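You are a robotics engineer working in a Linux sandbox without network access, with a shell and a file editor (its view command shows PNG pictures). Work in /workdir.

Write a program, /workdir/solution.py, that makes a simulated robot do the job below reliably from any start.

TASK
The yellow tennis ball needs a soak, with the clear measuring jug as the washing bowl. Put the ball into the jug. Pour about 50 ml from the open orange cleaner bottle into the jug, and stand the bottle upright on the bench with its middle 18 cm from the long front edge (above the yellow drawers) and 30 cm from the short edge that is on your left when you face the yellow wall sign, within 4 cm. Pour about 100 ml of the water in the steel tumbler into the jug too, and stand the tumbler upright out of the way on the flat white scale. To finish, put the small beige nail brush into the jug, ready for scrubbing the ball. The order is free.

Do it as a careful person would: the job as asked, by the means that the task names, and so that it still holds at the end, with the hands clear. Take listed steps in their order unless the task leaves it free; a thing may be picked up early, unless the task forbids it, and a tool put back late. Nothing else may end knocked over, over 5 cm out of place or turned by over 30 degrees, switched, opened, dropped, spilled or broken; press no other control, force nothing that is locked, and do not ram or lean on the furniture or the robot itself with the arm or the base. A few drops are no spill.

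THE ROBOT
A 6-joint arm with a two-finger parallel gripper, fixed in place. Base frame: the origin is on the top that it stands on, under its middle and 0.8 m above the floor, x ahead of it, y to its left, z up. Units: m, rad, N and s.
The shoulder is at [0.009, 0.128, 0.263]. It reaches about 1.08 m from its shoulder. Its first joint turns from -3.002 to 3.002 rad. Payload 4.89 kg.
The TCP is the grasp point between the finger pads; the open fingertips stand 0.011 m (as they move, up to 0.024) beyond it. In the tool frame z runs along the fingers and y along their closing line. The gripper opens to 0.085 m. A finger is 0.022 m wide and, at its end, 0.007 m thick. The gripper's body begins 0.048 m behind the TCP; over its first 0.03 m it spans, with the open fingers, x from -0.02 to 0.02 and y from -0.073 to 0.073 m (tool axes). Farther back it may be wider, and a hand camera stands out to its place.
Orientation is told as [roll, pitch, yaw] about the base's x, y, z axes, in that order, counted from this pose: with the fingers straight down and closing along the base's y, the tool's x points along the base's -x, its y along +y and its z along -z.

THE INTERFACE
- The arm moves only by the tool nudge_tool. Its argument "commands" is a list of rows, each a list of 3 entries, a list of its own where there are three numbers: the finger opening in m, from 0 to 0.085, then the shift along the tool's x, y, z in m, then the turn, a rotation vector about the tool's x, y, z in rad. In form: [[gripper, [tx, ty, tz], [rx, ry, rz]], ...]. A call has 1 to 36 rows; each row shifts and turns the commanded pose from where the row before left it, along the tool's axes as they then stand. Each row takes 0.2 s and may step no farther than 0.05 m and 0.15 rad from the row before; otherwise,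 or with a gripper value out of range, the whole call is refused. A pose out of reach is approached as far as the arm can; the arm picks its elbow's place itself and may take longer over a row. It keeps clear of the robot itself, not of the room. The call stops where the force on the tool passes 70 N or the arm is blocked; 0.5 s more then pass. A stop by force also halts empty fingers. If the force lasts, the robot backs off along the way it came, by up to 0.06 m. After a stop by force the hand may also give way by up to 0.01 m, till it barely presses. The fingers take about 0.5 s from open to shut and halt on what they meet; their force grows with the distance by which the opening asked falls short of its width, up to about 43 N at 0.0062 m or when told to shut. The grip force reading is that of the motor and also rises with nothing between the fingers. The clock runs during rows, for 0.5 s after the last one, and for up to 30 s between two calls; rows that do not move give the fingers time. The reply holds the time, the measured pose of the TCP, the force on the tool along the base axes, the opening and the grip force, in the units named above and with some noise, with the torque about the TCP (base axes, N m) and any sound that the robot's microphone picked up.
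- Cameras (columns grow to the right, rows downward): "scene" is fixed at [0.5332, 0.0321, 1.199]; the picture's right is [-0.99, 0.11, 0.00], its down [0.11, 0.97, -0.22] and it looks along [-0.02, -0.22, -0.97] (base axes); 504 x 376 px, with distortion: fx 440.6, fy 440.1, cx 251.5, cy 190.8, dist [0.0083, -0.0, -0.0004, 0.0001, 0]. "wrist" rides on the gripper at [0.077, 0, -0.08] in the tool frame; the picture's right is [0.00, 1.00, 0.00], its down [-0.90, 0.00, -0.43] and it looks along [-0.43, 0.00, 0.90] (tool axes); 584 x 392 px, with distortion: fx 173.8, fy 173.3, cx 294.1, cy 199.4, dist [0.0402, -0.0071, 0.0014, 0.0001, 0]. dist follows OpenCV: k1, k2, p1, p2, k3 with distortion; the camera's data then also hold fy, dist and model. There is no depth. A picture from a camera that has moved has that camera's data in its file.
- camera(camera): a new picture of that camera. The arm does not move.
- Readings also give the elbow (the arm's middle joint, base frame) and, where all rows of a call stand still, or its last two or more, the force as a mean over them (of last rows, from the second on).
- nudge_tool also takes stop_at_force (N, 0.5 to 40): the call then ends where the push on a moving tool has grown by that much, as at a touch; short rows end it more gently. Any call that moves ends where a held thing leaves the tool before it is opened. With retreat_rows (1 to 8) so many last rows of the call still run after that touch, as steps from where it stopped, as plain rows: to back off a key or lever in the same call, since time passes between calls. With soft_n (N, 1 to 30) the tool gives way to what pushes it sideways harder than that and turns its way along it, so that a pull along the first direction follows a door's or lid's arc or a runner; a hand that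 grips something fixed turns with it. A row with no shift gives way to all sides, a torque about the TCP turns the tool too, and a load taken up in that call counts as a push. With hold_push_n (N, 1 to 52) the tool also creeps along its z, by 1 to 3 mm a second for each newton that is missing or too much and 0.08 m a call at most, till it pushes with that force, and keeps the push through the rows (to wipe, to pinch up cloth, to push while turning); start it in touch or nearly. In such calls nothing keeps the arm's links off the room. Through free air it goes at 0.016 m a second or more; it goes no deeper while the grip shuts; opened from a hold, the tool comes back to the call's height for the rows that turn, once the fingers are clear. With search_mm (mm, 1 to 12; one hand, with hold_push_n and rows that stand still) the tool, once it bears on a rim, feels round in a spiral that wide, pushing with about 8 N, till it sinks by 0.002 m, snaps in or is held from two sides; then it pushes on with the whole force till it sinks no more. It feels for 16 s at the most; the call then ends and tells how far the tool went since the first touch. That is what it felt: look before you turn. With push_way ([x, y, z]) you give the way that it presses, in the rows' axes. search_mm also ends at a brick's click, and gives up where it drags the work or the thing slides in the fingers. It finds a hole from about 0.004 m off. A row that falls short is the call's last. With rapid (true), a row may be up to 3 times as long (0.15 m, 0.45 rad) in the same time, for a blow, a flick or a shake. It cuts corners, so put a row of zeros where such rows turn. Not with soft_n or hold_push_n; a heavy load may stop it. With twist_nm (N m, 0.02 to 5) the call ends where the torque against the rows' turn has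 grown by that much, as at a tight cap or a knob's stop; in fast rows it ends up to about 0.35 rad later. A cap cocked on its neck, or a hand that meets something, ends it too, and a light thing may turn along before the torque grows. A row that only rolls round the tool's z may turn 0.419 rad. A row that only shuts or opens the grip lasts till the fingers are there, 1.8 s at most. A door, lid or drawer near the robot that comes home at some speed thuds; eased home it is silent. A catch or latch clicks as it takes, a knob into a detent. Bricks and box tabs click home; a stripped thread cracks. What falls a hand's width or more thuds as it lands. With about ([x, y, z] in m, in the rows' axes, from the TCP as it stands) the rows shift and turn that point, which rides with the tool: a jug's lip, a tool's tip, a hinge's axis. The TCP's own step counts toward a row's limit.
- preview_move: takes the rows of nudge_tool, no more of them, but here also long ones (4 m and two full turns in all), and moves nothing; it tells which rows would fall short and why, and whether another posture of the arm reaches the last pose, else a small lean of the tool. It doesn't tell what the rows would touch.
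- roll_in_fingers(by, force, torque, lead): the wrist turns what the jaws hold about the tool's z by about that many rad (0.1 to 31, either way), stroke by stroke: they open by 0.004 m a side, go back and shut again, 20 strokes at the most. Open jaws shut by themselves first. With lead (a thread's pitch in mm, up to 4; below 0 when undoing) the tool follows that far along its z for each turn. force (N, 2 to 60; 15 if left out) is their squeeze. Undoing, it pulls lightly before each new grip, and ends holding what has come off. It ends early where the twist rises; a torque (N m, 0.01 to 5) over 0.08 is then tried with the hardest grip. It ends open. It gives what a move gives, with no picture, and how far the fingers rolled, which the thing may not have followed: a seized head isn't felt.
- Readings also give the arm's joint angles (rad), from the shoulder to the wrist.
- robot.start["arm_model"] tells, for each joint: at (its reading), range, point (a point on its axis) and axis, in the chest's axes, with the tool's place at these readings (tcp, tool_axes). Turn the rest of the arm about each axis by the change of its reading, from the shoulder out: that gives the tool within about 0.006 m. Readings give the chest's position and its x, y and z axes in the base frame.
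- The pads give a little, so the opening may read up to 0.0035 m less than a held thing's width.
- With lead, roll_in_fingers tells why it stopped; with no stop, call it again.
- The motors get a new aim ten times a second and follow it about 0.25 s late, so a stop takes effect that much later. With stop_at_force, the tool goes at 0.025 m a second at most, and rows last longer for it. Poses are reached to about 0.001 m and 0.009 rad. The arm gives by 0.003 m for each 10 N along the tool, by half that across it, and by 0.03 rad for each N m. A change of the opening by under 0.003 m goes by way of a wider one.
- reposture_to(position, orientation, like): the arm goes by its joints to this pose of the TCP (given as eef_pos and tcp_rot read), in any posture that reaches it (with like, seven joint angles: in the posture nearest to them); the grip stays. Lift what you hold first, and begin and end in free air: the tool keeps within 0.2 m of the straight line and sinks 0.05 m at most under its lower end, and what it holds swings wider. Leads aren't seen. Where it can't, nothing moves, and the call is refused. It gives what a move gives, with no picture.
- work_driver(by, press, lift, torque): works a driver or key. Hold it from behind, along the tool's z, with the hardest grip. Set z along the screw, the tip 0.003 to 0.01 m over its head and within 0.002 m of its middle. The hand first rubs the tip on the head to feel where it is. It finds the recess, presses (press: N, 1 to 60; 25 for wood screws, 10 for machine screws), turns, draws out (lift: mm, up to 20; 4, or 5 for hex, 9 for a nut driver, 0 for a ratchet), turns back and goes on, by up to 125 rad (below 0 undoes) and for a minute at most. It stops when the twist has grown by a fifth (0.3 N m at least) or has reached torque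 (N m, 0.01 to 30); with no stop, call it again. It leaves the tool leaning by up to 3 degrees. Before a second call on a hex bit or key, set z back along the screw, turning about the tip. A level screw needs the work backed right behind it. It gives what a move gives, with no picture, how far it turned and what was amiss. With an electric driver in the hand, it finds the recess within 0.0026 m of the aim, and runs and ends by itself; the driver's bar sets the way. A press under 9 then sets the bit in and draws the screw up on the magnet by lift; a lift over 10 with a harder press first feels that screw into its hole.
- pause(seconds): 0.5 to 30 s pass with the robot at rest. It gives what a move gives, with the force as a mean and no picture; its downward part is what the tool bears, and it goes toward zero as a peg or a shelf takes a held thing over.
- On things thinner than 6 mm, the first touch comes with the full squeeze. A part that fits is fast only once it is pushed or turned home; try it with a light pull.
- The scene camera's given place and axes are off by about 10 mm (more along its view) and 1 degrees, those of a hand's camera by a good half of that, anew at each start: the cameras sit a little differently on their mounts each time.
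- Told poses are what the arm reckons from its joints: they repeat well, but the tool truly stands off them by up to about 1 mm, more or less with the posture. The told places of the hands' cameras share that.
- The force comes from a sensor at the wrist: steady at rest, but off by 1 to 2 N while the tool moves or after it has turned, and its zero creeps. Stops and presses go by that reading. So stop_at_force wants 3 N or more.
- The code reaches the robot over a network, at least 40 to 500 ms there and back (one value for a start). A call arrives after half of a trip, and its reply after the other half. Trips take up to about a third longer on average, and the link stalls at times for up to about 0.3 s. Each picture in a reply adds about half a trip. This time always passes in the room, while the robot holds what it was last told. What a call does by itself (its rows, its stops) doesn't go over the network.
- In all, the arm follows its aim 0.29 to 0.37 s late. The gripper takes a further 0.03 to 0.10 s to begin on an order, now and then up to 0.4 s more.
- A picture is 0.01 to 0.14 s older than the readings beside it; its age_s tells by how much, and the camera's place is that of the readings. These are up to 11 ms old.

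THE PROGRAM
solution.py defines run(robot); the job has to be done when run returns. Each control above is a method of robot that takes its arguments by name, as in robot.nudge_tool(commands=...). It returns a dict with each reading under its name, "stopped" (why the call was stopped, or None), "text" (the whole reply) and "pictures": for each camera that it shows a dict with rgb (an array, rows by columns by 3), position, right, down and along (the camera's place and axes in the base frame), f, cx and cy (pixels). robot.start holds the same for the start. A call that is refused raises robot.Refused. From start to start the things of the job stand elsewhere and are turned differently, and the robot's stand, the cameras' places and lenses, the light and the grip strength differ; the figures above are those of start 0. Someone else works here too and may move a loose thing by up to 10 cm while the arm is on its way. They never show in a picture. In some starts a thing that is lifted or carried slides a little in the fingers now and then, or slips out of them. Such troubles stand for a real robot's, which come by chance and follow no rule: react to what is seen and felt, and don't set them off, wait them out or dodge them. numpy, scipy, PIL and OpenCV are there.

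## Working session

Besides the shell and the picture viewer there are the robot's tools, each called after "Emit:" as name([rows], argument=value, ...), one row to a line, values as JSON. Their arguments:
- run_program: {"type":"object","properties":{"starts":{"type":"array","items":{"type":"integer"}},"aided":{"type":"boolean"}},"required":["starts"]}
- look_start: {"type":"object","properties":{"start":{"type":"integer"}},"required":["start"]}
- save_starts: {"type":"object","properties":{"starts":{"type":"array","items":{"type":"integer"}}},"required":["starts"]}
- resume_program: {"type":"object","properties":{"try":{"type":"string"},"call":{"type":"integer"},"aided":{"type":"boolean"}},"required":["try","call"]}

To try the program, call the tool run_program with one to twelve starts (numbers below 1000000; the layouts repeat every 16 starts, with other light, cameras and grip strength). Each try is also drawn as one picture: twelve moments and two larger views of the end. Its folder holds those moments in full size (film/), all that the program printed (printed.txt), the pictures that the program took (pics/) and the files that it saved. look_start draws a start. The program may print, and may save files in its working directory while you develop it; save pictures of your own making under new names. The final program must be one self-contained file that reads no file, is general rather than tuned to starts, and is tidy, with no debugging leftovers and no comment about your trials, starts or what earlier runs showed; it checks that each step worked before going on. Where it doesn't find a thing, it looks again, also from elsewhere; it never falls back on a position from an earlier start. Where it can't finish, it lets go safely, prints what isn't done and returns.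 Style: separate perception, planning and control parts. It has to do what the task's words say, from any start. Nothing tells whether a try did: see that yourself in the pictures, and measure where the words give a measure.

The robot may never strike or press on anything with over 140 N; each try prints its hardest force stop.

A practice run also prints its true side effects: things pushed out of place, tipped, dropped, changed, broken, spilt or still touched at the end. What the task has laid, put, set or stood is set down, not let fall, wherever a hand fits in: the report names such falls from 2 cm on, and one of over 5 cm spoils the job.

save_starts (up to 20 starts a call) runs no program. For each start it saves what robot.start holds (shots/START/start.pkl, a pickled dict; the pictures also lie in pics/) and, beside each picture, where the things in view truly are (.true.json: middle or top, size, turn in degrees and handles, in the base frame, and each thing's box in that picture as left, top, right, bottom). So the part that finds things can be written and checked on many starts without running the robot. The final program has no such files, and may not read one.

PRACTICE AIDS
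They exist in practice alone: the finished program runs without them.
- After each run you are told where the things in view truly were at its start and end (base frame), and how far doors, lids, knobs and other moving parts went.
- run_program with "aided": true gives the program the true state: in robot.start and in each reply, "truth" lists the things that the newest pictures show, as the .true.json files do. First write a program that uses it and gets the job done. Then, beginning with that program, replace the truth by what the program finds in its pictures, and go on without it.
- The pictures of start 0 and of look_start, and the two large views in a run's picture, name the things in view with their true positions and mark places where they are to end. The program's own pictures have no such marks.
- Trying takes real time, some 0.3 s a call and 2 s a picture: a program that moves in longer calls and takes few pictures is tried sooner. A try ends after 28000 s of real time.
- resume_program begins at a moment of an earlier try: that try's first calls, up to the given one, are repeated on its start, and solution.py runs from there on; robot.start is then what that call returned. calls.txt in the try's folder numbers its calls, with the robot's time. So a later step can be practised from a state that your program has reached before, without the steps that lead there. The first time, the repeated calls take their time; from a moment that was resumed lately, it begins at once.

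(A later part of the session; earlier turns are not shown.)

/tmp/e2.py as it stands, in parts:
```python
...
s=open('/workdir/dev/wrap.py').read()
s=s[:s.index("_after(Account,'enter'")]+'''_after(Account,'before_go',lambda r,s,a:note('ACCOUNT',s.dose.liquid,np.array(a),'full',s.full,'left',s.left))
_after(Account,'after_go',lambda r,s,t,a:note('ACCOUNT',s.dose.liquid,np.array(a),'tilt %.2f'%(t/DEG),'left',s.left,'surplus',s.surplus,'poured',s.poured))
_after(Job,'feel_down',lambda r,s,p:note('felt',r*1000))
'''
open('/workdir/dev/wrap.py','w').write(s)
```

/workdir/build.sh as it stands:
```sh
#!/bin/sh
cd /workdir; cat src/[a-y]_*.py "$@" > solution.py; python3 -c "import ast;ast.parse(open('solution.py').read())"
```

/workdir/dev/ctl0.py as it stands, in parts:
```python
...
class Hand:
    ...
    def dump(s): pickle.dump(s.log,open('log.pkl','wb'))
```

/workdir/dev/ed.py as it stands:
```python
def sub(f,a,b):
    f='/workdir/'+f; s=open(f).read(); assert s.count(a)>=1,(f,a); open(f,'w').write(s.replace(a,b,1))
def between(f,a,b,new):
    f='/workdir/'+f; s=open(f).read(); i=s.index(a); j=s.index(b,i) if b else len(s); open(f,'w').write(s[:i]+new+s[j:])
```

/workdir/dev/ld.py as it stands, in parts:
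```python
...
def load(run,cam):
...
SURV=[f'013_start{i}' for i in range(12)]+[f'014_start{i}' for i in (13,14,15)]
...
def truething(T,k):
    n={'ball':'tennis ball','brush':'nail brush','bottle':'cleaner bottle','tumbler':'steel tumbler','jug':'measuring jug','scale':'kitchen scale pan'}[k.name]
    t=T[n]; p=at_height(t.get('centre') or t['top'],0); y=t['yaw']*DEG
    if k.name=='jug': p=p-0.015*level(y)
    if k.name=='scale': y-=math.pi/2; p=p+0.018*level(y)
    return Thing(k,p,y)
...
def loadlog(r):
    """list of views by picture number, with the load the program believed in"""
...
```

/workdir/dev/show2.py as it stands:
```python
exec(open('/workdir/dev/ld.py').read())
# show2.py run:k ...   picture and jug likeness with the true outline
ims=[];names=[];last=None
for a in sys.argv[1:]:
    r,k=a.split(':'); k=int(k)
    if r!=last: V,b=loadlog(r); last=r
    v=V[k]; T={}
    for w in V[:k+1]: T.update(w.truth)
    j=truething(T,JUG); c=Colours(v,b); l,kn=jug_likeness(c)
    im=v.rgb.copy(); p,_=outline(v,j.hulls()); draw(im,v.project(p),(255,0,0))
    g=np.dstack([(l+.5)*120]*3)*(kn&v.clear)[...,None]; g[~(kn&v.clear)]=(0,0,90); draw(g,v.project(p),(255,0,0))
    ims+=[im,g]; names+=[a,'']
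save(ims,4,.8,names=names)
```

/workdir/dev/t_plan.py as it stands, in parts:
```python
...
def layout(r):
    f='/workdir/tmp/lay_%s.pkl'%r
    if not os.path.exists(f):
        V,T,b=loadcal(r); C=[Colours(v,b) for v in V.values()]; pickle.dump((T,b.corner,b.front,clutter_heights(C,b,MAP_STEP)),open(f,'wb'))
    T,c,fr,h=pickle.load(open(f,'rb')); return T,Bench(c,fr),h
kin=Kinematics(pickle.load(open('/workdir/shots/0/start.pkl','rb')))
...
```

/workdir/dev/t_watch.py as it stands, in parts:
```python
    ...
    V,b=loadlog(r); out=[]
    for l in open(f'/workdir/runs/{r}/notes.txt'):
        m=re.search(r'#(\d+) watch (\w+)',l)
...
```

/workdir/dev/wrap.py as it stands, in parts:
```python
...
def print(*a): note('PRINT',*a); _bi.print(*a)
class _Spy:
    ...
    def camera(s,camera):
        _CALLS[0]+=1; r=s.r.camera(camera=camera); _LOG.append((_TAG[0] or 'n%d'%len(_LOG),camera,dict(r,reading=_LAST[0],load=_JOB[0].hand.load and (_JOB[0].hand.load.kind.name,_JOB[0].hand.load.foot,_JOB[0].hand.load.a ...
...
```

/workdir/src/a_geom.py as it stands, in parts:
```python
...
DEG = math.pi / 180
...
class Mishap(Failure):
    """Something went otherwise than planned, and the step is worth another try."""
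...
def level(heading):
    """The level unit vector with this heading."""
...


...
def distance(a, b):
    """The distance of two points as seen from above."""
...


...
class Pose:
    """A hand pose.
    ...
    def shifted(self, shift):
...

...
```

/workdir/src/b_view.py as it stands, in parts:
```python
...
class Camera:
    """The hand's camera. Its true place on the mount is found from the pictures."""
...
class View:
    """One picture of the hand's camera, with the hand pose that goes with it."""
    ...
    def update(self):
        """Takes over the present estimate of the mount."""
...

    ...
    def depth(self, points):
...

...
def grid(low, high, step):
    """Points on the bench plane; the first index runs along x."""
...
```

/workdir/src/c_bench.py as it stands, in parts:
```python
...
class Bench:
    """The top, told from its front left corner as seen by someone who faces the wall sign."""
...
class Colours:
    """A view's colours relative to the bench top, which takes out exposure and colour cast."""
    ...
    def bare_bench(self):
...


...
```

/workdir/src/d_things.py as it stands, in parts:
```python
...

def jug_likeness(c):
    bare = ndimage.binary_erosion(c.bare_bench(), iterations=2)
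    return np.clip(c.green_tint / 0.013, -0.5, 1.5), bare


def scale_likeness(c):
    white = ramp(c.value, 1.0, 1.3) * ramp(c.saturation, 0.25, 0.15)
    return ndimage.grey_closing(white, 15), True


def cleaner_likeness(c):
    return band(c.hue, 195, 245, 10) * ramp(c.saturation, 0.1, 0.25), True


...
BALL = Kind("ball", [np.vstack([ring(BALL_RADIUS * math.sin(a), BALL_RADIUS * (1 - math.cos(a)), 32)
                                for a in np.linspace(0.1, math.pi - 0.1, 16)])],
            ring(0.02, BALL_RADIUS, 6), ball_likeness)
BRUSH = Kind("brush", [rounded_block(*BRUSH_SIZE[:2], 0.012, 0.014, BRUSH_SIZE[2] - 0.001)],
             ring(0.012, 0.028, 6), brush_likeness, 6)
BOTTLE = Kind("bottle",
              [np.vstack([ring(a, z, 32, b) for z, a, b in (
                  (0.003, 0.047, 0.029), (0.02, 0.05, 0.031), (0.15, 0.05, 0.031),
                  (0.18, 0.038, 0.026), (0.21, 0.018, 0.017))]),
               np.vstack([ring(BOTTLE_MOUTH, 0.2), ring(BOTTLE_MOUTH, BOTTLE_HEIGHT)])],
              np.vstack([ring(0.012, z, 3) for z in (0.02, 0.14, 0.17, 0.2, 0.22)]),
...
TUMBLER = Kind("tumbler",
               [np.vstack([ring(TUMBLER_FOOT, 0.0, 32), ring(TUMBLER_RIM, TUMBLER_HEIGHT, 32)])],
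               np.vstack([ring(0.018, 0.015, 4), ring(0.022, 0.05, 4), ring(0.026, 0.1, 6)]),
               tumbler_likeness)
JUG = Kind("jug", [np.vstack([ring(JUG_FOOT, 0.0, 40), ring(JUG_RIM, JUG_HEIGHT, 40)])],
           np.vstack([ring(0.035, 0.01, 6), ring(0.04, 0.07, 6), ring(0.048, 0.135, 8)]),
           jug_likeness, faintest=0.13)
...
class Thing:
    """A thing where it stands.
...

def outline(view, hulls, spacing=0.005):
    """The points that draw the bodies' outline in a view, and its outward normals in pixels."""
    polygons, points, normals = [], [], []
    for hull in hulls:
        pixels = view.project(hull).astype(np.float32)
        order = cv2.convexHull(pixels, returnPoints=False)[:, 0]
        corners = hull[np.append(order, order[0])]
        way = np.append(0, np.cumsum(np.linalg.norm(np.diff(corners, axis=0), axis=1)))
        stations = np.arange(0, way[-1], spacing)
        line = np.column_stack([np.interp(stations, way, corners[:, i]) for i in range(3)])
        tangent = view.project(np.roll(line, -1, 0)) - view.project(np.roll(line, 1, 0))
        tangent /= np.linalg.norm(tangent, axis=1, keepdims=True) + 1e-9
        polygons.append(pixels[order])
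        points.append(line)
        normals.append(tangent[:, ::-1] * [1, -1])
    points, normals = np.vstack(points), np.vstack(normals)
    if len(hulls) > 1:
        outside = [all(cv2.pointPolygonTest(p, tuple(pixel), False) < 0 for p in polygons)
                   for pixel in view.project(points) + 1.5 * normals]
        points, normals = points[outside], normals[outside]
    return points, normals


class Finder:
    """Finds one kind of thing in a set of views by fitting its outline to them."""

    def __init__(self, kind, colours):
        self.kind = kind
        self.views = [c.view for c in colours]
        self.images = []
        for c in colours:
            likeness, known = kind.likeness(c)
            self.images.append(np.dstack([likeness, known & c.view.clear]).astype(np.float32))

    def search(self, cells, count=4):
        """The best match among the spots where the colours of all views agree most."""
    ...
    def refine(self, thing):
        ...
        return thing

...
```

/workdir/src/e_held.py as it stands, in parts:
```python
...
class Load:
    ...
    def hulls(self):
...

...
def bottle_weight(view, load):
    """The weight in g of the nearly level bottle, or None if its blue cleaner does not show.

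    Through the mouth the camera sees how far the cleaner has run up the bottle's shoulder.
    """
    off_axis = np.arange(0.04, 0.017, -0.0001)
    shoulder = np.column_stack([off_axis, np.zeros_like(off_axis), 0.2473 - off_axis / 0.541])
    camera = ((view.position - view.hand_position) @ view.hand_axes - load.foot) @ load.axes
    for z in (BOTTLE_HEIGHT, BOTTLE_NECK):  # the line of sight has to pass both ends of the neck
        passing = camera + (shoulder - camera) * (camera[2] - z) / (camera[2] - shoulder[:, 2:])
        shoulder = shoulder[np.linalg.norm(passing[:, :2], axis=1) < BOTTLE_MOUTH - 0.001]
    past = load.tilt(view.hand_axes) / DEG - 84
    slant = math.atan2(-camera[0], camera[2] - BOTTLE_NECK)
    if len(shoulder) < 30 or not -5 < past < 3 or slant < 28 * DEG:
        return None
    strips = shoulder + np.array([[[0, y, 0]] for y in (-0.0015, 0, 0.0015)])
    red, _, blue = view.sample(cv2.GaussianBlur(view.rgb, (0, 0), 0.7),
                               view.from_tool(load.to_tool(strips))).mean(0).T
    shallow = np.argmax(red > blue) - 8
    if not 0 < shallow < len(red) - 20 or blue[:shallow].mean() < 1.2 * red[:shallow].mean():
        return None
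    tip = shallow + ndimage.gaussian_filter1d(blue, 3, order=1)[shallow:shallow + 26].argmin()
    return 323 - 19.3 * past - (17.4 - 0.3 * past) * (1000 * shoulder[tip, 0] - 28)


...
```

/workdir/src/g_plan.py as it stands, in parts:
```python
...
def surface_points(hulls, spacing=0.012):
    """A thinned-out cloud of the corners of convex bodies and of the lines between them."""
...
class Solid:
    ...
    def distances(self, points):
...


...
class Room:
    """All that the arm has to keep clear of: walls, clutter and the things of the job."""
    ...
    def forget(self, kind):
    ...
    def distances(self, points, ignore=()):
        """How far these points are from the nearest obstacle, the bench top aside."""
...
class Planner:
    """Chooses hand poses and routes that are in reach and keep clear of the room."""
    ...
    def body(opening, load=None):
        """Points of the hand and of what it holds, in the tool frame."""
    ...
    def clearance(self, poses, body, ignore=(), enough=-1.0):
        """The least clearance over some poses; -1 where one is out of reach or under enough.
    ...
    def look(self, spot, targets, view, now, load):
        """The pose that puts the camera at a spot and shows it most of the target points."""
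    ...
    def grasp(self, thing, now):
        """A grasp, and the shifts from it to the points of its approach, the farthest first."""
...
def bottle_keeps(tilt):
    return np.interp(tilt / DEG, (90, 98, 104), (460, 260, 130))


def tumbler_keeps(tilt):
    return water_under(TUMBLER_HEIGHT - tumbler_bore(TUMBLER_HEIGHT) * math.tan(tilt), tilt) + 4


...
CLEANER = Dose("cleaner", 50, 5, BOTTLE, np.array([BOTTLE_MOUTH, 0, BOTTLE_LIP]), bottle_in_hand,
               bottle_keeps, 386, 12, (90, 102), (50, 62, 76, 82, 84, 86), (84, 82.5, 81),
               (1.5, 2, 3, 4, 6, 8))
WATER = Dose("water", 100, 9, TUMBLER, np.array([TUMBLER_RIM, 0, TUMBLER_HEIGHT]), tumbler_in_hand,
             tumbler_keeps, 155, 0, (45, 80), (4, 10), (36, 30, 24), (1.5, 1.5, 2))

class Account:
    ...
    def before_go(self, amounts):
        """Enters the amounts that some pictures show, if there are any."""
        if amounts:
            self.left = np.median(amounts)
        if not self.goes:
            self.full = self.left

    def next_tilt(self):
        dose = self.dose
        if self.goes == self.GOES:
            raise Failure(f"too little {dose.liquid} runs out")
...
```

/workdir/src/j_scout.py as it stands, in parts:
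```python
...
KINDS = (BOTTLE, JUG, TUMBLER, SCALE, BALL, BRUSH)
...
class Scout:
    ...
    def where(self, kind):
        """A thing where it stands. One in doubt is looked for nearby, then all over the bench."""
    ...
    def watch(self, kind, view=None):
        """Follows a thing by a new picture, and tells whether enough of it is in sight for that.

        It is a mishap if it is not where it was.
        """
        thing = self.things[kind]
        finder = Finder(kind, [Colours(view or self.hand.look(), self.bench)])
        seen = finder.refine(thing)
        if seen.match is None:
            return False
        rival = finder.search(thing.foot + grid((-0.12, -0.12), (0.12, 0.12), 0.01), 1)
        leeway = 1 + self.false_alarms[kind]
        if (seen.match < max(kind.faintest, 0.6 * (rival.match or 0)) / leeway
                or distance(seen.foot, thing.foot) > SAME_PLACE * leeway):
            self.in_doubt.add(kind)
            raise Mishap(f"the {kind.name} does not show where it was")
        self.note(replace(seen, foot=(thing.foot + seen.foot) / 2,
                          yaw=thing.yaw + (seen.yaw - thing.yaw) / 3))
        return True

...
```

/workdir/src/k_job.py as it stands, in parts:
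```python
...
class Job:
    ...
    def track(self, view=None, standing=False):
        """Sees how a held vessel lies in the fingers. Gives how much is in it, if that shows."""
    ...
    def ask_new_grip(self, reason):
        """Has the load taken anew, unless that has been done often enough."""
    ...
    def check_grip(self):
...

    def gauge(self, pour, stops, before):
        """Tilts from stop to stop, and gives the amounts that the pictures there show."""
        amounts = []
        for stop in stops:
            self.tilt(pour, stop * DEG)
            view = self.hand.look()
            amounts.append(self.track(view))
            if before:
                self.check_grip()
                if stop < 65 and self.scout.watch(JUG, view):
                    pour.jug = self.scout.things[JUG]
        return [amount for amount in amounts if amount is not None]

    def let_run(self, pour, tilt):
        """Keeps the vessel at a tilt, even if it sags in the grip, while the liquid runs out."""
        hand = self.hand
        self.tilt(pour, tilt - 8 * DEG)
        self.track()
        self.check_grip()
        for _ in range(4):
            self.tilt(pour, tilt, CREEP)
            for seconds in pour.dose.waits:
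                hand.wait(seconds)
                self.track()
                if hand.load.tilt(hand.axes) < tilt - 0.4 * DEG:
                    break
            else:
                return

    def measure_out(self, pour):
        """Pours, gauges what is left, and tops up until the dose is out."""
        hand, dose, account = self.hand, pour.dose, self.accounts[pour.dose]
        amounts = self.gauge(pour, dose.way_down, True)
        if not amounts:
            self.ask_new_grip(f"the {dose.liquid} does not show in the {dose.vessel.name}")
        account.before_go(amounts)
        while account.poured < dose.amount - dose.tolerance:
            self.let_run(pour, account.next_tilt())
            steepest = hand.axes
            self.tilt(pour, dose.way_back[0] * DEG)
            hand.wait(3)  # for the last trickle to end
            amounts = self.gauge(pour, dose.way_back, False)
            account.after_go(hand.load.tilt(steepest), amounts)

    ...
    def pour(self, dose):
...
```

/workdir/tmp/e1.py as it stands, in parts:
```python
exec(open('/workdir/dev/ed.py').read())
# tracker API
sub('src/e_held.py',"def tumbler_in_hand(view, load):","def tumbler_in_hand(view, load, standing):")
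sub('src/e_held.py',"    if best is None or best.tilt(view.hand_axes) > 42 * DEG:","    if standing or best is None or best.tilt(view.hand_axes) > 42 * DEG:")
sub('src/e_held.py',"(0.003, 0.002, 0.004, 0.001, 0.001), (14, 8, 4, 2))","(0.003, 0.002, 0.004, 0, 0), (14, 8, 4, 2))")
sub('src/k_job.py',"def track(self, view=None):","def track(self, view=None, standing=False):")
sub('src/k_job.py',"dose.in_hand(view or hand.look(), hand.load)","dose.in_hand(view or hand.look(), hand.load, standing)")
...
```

```bash
cd /workdir && cat > dev/t_w0.py <<'E'
# dataset of the jug's watch pictures
exec(open('/workdir/dev/ld.py').read())
import re
D=[]
for r in sys.argv[1:]:
    V,b=loadlog(r); T={}; ks=sorted({int(m[1]) for l in open(f'/workdir/runs/{r}/notes.txt') if (m:=re.search(r'#(\d+) watch jug',l))})
    for k,v in enumerate(V):
        T.update(v.truth)
        if k in ks:
            v.rgb=v.rgb.astype(np.uint8); j=truething(T,JUG); d=dict(v.__dict__); ld=d.pop('load'); d.pop('truth'); cam=d.pop('camera')
            D.append((r.replace('_start','/')+':%d'%k,d,cam.__dict__,b.corner,b.front,j.foot,j.yaw,ld.kind.name if ld else '-'))
pickle.dump(D,open('/workdir/tmp/jugw.pkl','wb')); print(len(D))
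E
python3 dev/t_w0.py 027_start{13,12,20,23,27,30} 028_start{20,15,9,17,18,21,24,26}
cat > dev/t_w1.py <<'E'
exec(open('/workdir/dev/ld.py').read())
D=pickle.load(open('/workdir/tmp/jugw.pkl','rb'))
def filled(c):
    blue=ndimage.binary_dilation(cleaner_likeness(c)[0]>.5,iterations=1)
    known=ndimage.binary_erosion(ndimage.binary_closing(c.bare_bench()|blue,iterations=1),iterations=2)
    return np.where(blue,1.0,jug_likeness(c)[0]),known
K={'old':JUG,'new':replace(JUG,likeness=filled)}
R={k:[] for k in K}
for name,d,cd,co,fr,foot,yaw,ld in D:
    v=View.__new__(View); v.__dict__=dict(d,rgb=d['rgb'].astype(np.float32)); v.camera=Camera.__new__(Camera); v.camera.__dict__=cd; c=Colours(v,Bench(co,fr))
    for n,k in K.items():
        f=Finder(k,[c]); th=Thing(k,foot,yaw); s=f.refine(th); rv=f.search(th.foot+grid((-.12,-.12),(.12,.12),.01),1)
        off=[f.refine(replace(th,foot=foot+w*level(a))) for w in (.03,.07) for a in (0,2.1,4.2)]
        missed=sum(o.match is None or (o.match>=max(.13,.6*(rv.match or 0)) and distance(o.foot,foot+w*level(a))<.008) for o,(w,a) in zip(off,[(w,a) for w in (.03,.07) for a in (0,2.1,4.2)]))
        R[n].append((name,ld,np.nan if s.match is None else s.match,distance(s.foot,foot)*1e3,rv.match or 0,distance(rv.foot,foot)*1e3,missed))
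for ld in ('-','bottle','tumbler','ball','brush'):
    for n in K:
        X=[r for r in R[n] if r[1]==ld]; a=np.array([r[2:] for r in X]); ok=~np.isnan(a[:,0]); al=ok&((a[:,0]<np.maximum(.13,.6*a[:,2]))|(a[:,1]>8))
        print('%-8s %s n%3d unseen %2d match p5 %.2f med %.2f err med %.1f p95 %.1f alarms %d missed moves %.0f%%'%(ld,n,len(a),(~ok).sum(),*np.percentile(a[ok,0],[5,50]),*np.percentile(a[ok,1],[50,95]),al.sum(),100*a[:,4].mean()/6),[('%s %.2f %.0f'%(x[0],x[2],x[3])) for x,y in zip(X,al) if y] if n=='new' else '')
E
python3 dev/t_w1.py
```

```text
165
-        old n 48 unseen  0 match p5 0.32 med 0.36 err med 1.4 p95 2.3 alarms 0 missed moves 0% 
-        new n 48 unseen  0 match p5 0.33 med 0.36 err med 1.2 p95 2.1 alarms 0 missed moves 0% []
bottle   old n 28 unseen 15 match p5 0.20 med 0.29 err med 1.6 p95 6.5 alarms 1 missed moves 38% 
bottle   new n 28 unseen 10 match p5 0.23 med 0.34 err med 1.6 p95 3.1 alarms 0 missed moves 39% []
tumbler  old n 28 unseen  2 match p5 0.25 med 0.32 err med 1.6 p95 3.3 alarms 0 missed moves 26% 
tumbler  new n 28 unseen  0 match p5 0.26 med 0.33 err med 1.4 p95 3.2 alarms 0 missed moves 24% []
ball     old n 32 unseen  0 match p5 0.14 med 0.28 err med 1.8 p95 11.6 alarms 4 missed moves 9% 
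ball     new n 32 unseen  0 match p5 0.25 med 0.53 err med 1.4 p95 2.9 alarms 0 missed moves 3% []
brush    old n 29 unseen  0 match p5 0.20 med 0.27 err med 2.2 p95 5.5 alarms 2 missed moves 14% 
brush    new n 29 unseen  0 match p5 0.26 med 0.37 err med 1.3 p95 3.6 alarms 0 missed moves 11% []
```

```bash
cd /workdir && grep -E "track" runs/028_start18/notes.txt | head -12 | cut -c1-70;  python3 dev/show2.py 028_start18:19 028_start18:20 028_start18:21 028_start18:24 028_start26:19 028_start26:20 028_start26:21 028_start26:24
```

```text
 76.2 c34 #16 track lean 58.0 tilt 0.2 [ -3.7   0.9 147.2] None 
 84.0 c37 #17 track lean 58.0 tilt 0.2 [ -3.7   1.1 147.2] None 
 88.2 c39 #18 track lean 57.9 tilt 0.2 [ -3.7   1.  147.2] None 
 96.9 c42 #19 track lean 58.0 tilt 50.0 [ -3.7   1.  147.2] None 
100.1 c44 #20 track lean 58.0 tilt 61.8 [ -3.7   1.  147.2] None 
103.5 c46 #21 track lean 57.9 tilt 76.1 [ -3.7   1.  147.2] None 
106.0 c48 #22 track lean 57.9 tilt 81.9 [ -3.7   1.  147.2] 383 
108.1 c50 #23 track lean 57.9 tilt 84.1 [ -3.7   1.  147.2] 386 
110.4 c52 #24 track lean 57.9 tilt 86.1 [ -3.7   1.  147.2] 388 
112.5 c54 #25 track lean 57.9 tilt 86.1 [ -3.7   1.  147.2] 388 
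118.2 c57 #26 track lean 57.9 tilt 94.7 [ -3.7   1.  147.3] None 
121.5 c59 #27 track lean 57.9 tilt 94.7 [ -3.7   1.  147.2] None 
```

View /workdir/tmp/a.png

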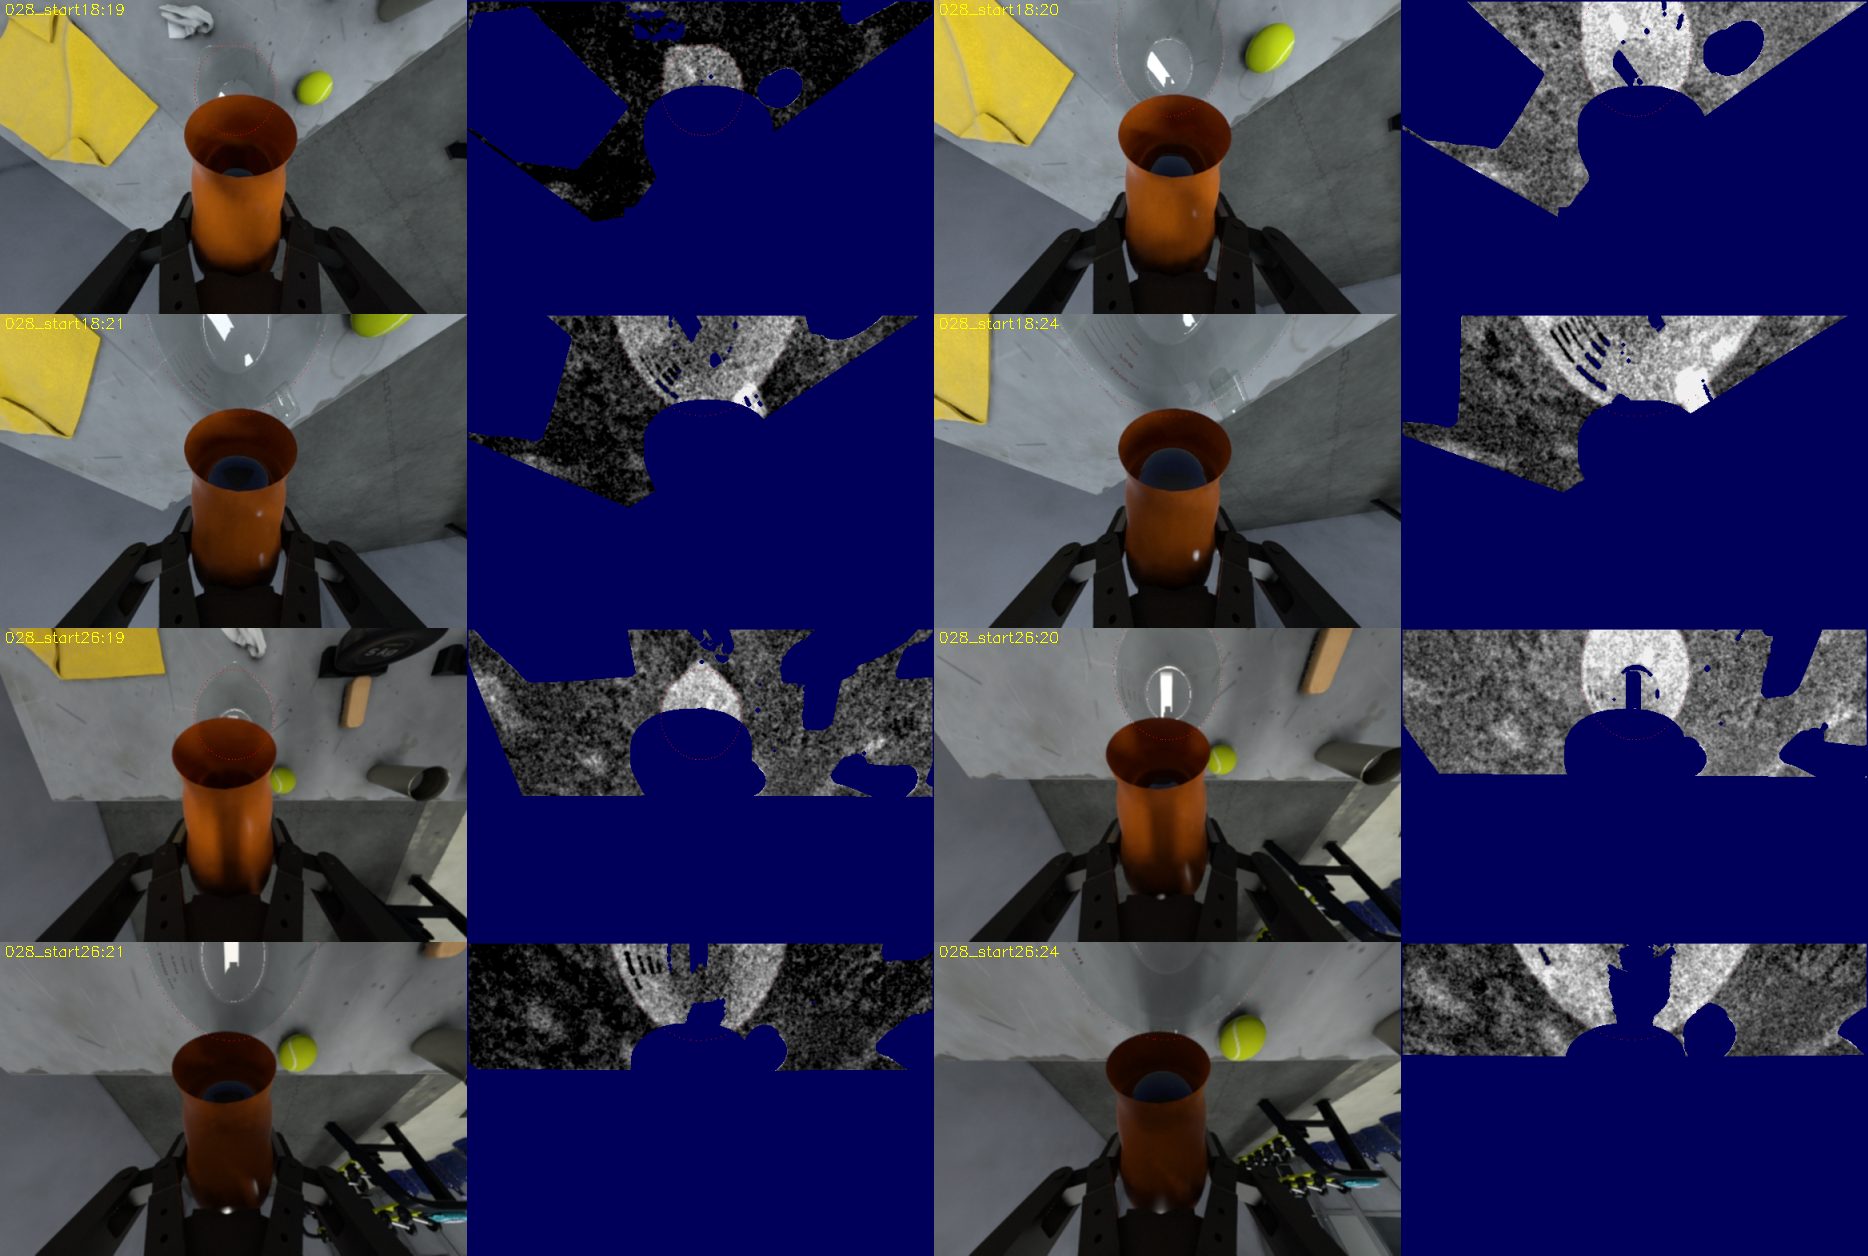

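```bash
cd /workdir && cat > /tmp/e3.py <<'E'
exec(open('/workdir/dev/ed.py').read())
sub('src/d_things.py','''def jug_likeness(c):
    bare = ndimage.binary_erosion(c.bare_bench(), iterations=2)
    return np.clip(c.green_tint / 0.013, -0.5, 1.5), bare
''','''def jug_likeness(c):
    bare = ndimage.binary_erosion(c.bare_bench(), iterations=2)
    return np.clip(c.green_tint / 0.013, -0.5, 1.5), bare


def filled_jug_likeness(c):
    """Counts a blue pool as part of the jug, which is safe where no other blue thing is near."""
    blue = ndimage.binary_dilation(cleaner_likeness(c)[0] > 0.5)
    known = ndimage.binary_erosion(ndimage.binary_closing(c.bare_bench() | blue), iterations=2)
    return np.where(blue, 1.0, jug_likeness(c)[0]), known
''')
sub('src/d_things.py','''def outline(view, hulls, spacing=0.005):
    """The points that draw the bodies' outline in a view, and its outward normals in pixels."""
''','''def outline(view, hulls):
    """The points that draw the bodies' outline in a view, and its outward normals in pixels."""
    spacing = np.clip(view.depth(np.vstack(hulls)).mean() / 70, 0.002, 0.005)
''')
sub('src/d_things.py','''    def __init__(self, kind, colours):
        self.kind = kind''','''    def __init__(self, kind, colours, other_likeness=None):
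        self.kind = kind''')
sub('src/d_things.py','''            likeness, known = kind.likeness(c)
''','''            likeness, known = (other_likeness or kind.likeness)(c)
''')
sub('src/j_scout.py','''        finder = Finder(kind, [Colours(view or self.hand.look(), self.bench)])
''','''        finder = Finder(kind, [Colours(view or self.hand.look(), self.bench)],
                        filled_jug_likeness if kind is JUG else None)
''')
E
python3 /tmp/e3.py; ./build.sh
sed -i "s/if k in ks:/if k in ks or (v.load and v.load.kind in (BOTTLE,TUMBLER) and v.load.tilt(v.hand_axes)>20*DEG and distance(v.hand_position,truething(T,JUG).foot)<.25 and k%2):/; s/ld.kind.name if ld else '-'/(ld.kind.name+('%d'%(ld.tilt(v.hand_axes)\/DEG\/\/10) if ld.kind in (BOTTLE,TUMBLER) else '')) if ld else '-'/" dev/t_w0.py
python3 dev/t_w0.py 027_start{13,12,20,23,27,30} 028_start{20,15,9,17,18,21,24,26}
cat > dev/t_w1.py <<'E'
exec(open('/workdir/dev/ld.py').read())
D=pickle.load(open('/workdir/tmp/jugw.pkl','rb')); R=[]
for name,d,cd,co,fr,foot,yaw,ld in D:
    v=View.__new__(View); v.__dict__=dict(d,rgb=d['rgb'].astype(np.float32)); v.camera=Camera.__new__(Camera); v.camera.__dict__=cd; c=Colours(v,Bench(co,fr))
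    f=Finder(JUG,[c],filled_jug_likeness); th=Thing(JUG,foot,yaw); s=f.refine(th); rv=f.search(th.foot+grid((-.12,-.12),(.12,.12),.01),1)
    W=[w*level(a) for w in (.03,.06) for a in (0,2.1,4.2)]; off=[f.refine(replace(th,foot=foot+w)) for w in W]
    missed=sum(o.match is not None and (o.match>=max(.13,.6*(rv.match or 0)) and distance(o.foot,foot+w)<.008) for o,w in zip(off,W))
    R.append((name,ld,np.nan if s.match is None else s.match,distance(s.foot,foot)*1e3,rv.match or 0,distance(rv.foot,foot)*1e3,missed))
for ld in sorted({r[1] for r in R}):
    X=[r for r in R if r[1]==ld]; a=np.array([r[2:] for r in X]); ok=~np.isnan(a[:,0]); al=ok&((a[:,0]<np.maximum(.13,.6*a[:,2]))|(a[:,1]>8))
    if ok.any(): print('%-8s n%3d unseen %2d match p5 %.2f med %.2f err med %.1f p95 %.1f alarms %d confirmed wrongly %.0f%%'%(ld,len(a),(~ok).sum(),*np.percentile(a[ok,0],[5,50]),*np.percentile(a[ok,1],[50,95]),al.sum(),100*a[:,4].mean()/6),[('%s %.2f/%.2f %.0f'%(x[0],x[2],x[4],x[3])) for x,y in zip(X,al) if y][:4])
    else: print(ld,len(a),'unseen')
E
python3 dev/t_w1.py
```

```text
382
-        n 48 unseen  0 match p5 0.33 med 0.37 err med 1.3 p95 2.1 alarms 0 confirmed wrongly 0% []
ball     n 32 unseen  0 match p5 0.26 med 0.56 err med 1.5 p95 2.8 alarms 0 confirmed wrongly 0% []
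bottle4  n 10 unseen  2 match p5 0.22 med 0.29 err med 1.7 p95 2.9 alarms 0 confirmed wrongly 0% []
bottle5  n  4 unseen  0 match p5 0.27 med 0.30 err med 1.4 p95 2.1 alarms 0 confirmed wrongly 4% []
bottle6  n 14 unseen  2 match p5 0.31 med 0.37 err med 1.7 p95 3.0 alarms 0 confirmed wrongly 4% []
bottle7  n 14 unseen  2 match p5 0.34 med 0.39 err med 2.1 p95 3.1 alarms 0 confirmed wrongly 0% []
bottle8  n 68 unseen 37 match p5 0.32 med 0.42 err med 2.0 p95 3.6 alarms 0 confirmed wrongly 2% []
bottle9 81 unseen
brush    n 29 unseen  0 match p5 0.24 med 0.38 err med 1.4 p95 3.5 alarms 1 confirmed wrongly 1% ['027/30:97 0.16/0.30 1']
tumbler0 n 19 unseen  0 match p5 0.25 med 0.33 err med 1.6 p95 3.3 alarms 0 confirmed wrongly 4% []
tumbler1 n  9 unseen  0 match p5 0.29 med 0.35 err med 1.2 p95 2.7 alarms 0 confirmed wrongly 0% []
tumbler2 n 10 unseen  0 match p5 0.31 med 0.35 err med 1.5 p95 2.3 alarms 0 confirmed wrongly 2% []
tumbler3 n 10 unseen  0 match p5 0.32 med 0.38 err med 1.4 p95 2.5 alarms 0 confirmed wrongly 0% []
tumbler6 n 18 unseen  0 match p5 0.28 med 0.34 err med 2.3 p95 5.7 alarms 0 confirmed wrongly 1% []
tumbler7 n 16 unseen  2 match p5 0.32 med 0.44 err med 1.8 p95 3.3 alarms 0 confirmed wrongly 3% []
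```

```bash
cd /workdir && sed -i 's/^for ld in sorted/print([r[0] for r in R if np.isnan(r[2]) and r[1][-1] in "4567"])\nfor ld in []and sorted/' dev/t_w1.py && python3 dev/t_w1.py; grep -h -m1 " ran " runs/02[78]*/notes.txt | cut -c1-50 | tr '\n' ';'
```

```text
['027/12:19', '027/12:20', '027/12:21', '027/20:69', '027/20:71', '027/27:19', '027/27:20', '027/27:21']
139.2 c67 #31 ran 270 aim 94.22 got 94.56;126.7 c66 #31 ran 270 aim 94.70 got 94.57;131.1 c67 #31 ran 260 aim 94.40 got 94.58;134.5 c67 #31 ran 250 aim 94.22 got 93.84;149.2 c68 #31 ran 100 aim 94.34 got 94.27;126.7 c67 #31 ran 270 aim 94.34 got 94.25;135.0 c67 #31 ran 240 aim 94.88 got 94.89;130.2 c66 #31 ran 310 aim 94.28 got 94.01;147.3 c67 #31 ran 230 aim 94.46 got 94.61;131.8 c67 #31 ran 260 aim 94.40 got 94.28;130.8 c67 #31 ran 300 aim 94.22 got 94.26;129.5 c66 #31 ran 100 aim 94.34 got 94.24;131.0 c67 #31 ran 270 aim 94.34 got 94.05;142.8 c67 #31 ran 270 aim 94.40 got 94.33;
```

```bash
cd /workdir && python3 dev/show2.py 027_start12:19 027_start12:20 027_start27:19 027_start27:20 028_start24:19 028_start24:20
```

```text
(no output)
```

View /workdir/tmp/a.png

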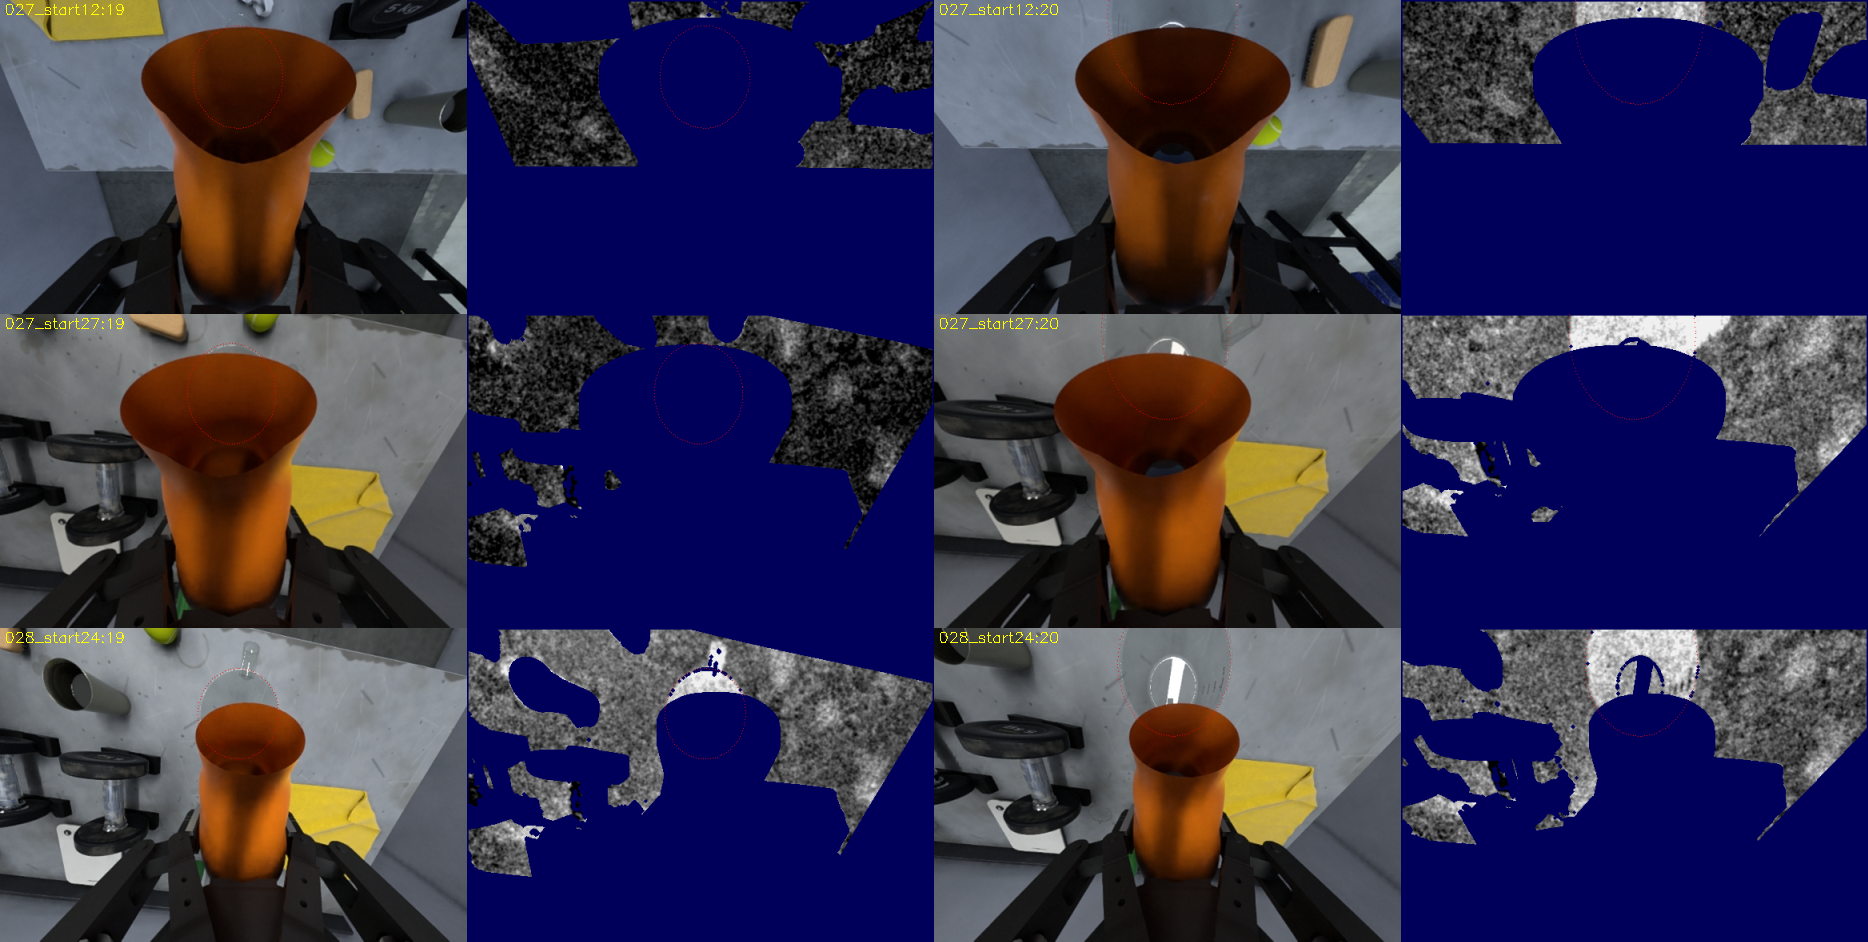

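```bash
cd /workdir && cat > /tmp/e4.py <<'E'
exec(open('/workdir/dev/ed.py').read())
between('src/k_job.py','    def gauge(','    def let_run','''    def stop_at(self, pour, tilt):
        """The view at a tilt, and a list of the amount that it shows, if it shows one."""
        self.tilt(pour, tilt * DEG)
        view = self.hand.look()
        amount = self.track(view)
        return view, [] if amount is None else [amount]

    def lead_in(self, pour):
        """Tilts to just short of pouring, with an eye on grip and jug. Gives the amounts seen."""
        scout, dose = self.scout, pour.dose
        amounts, sightings = [], 0
        for tilt in dose.way_down:
            view, amount = self.stop_at(pour, tilt)
            amounts += amount
            self.check_grip()
            sightings += scout.watch(JUG, view)
            pour.jug = scout.things[JUG]
        if not sightings and not scout.false_alarms[JUG]:
            scout.in_doubt.add(JUG)
            raise Mishap("the jug is out of sight")
        if not amounts:
            self.ask_new_grip(f"the {dose.liquid} does not show in the {dose.vessel.name}")
        return amounts

''')
between('src/k_job.py','        amounts = self.gauge(pour, dose.way_down','        while account','''        account.before_go(self.lead_in(pour))
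''')
sub('src/k_job.py','''            amounts = self.gauge(pour, dose.way_back, False)
''','''            amounts = [amount for tilt in dose.way_back for amount in self.stop_at(pour, tilt)[1]]
''')
sub('src/g_plan.py','''(50, 62, 76, 82, 84, 86), (84, 82.5, 81),
               (1.5, 2, 3, 4, 6, 8))''','''(50, 56, 62, 76, 82, 84, 86),
               (84, 82.5, 81), (1.5, 2, 3, 4, 6, 8))''')
sub('src/g_plan.py','(4, 10), (36, 30, 24)','(10, 24, 34), (36, 30, 24)')
sub('src/g_plan.py','math.tan(tilt), tilt) + 4','math.tan(tilt), tilt) + 6')
sub('src/g_plan.py','(460, 260, 130)','(462, 262, 132)')
sub('src/g_plan.py','''        if amounts:
            self.left = np.median(amounts)
        if not self.goes:
            self.full = self.left
''','''        if not self.goes:
            self.full = self.left = np.median(amounts + [self.dose.usual_fill] * (len(amounts) < 2)
                                              + [self.dose.usual_fill])
        elif amounts:
            self.left = np.median(amounts)
''')
sub('src/g_plan.py','''            self.full = self.left = np.median(amounts + [self.dose.usual_fill] * (len(amounts) < 2)
                                              + [self.dose.usual_fill])
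''','''            self.full = self.left = np.median(amounts + 2 * [self.dose.usual_fill])
''')
sub('src/e_held.py','return 323 - 19.3','return 320 - 19.3')
E
python3 /tmp/e4.py; ./build.sh; awk 'length>100' src/*.py
cat > dev/t_br.py <<'E'
exec(open('/workdir/dev/t_plan.py').read().split("if __name__")[0])
T,b,h=layout(SURV[int(sys.argv[1])]); th={k:truething(T,k) for k in KINDS}; room=Room(b,h,th.values())
for k in (BOTTLE,TUMBLER,BALL): room.forget(k)
P=Planner(kin,room); now=Pose(np.array([.3,0,.45]),math.pi,0.4); print(kin.pivot,kin.side_offset,kin.hand_length,kin.wrist_link)
for y in (.1,.05,0,-.05,-.1):
    row=[]
    for x in (.17,.2,.23,.26):
        s=''
        for yaw in range(0,180,30):
            t=Thing(BRUSH,np.array([x,y,0]),yaw*DEG)
            if room.distances(surface_points(t.hulls()),[BRUSH]).min()<0.002: s+='  x'; continue
            try: g,ap=P.grasp(t,now); s+='%3.0f'%min(99,1e3*P.clearance([g]+[g.shifted(a) for a in ap],P.body(.056),[BRUSH]))
            except Failure: s+='  F'
        row.append(s)
    print('%5.2f'%y,' |'.join(row),flush=True)
E
time python3 dev/t_br.py 14
```

```text
[0.06   0.     0.2633] 0.13400336000000002 0.2420315300000001 0.09997502999999999
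 0.10   x  x  8 -4  F  x | 58 50 32 21 -1 44 | 67 44 52 42 31 69 | 73 74 72 61 70 66
 0.05   x  x  F  F  F  x | 45 50 32 18  F 27 | 54 56 43 42 46 53 | 76 57 71 42 58 52
 0.00   x  x  F  F  F  x | 47 30  F  F  F 28 | 43 40 45 34 20 36 | 51 69 49 47 57 42
-0.05   x  x  F  F  F  x | 36 28 17  F  F 22 | 37 42 42  F 29 36 | 40 53 45 47 47 37
-0.10   x  x  F  F  F  x | -1  9  F  F  F -3 |  7 18 33 -6  9  5 | 10 19 31 30 27  6
real	0m14.210s
user	0m13.370s
sys	0m0.250s
```

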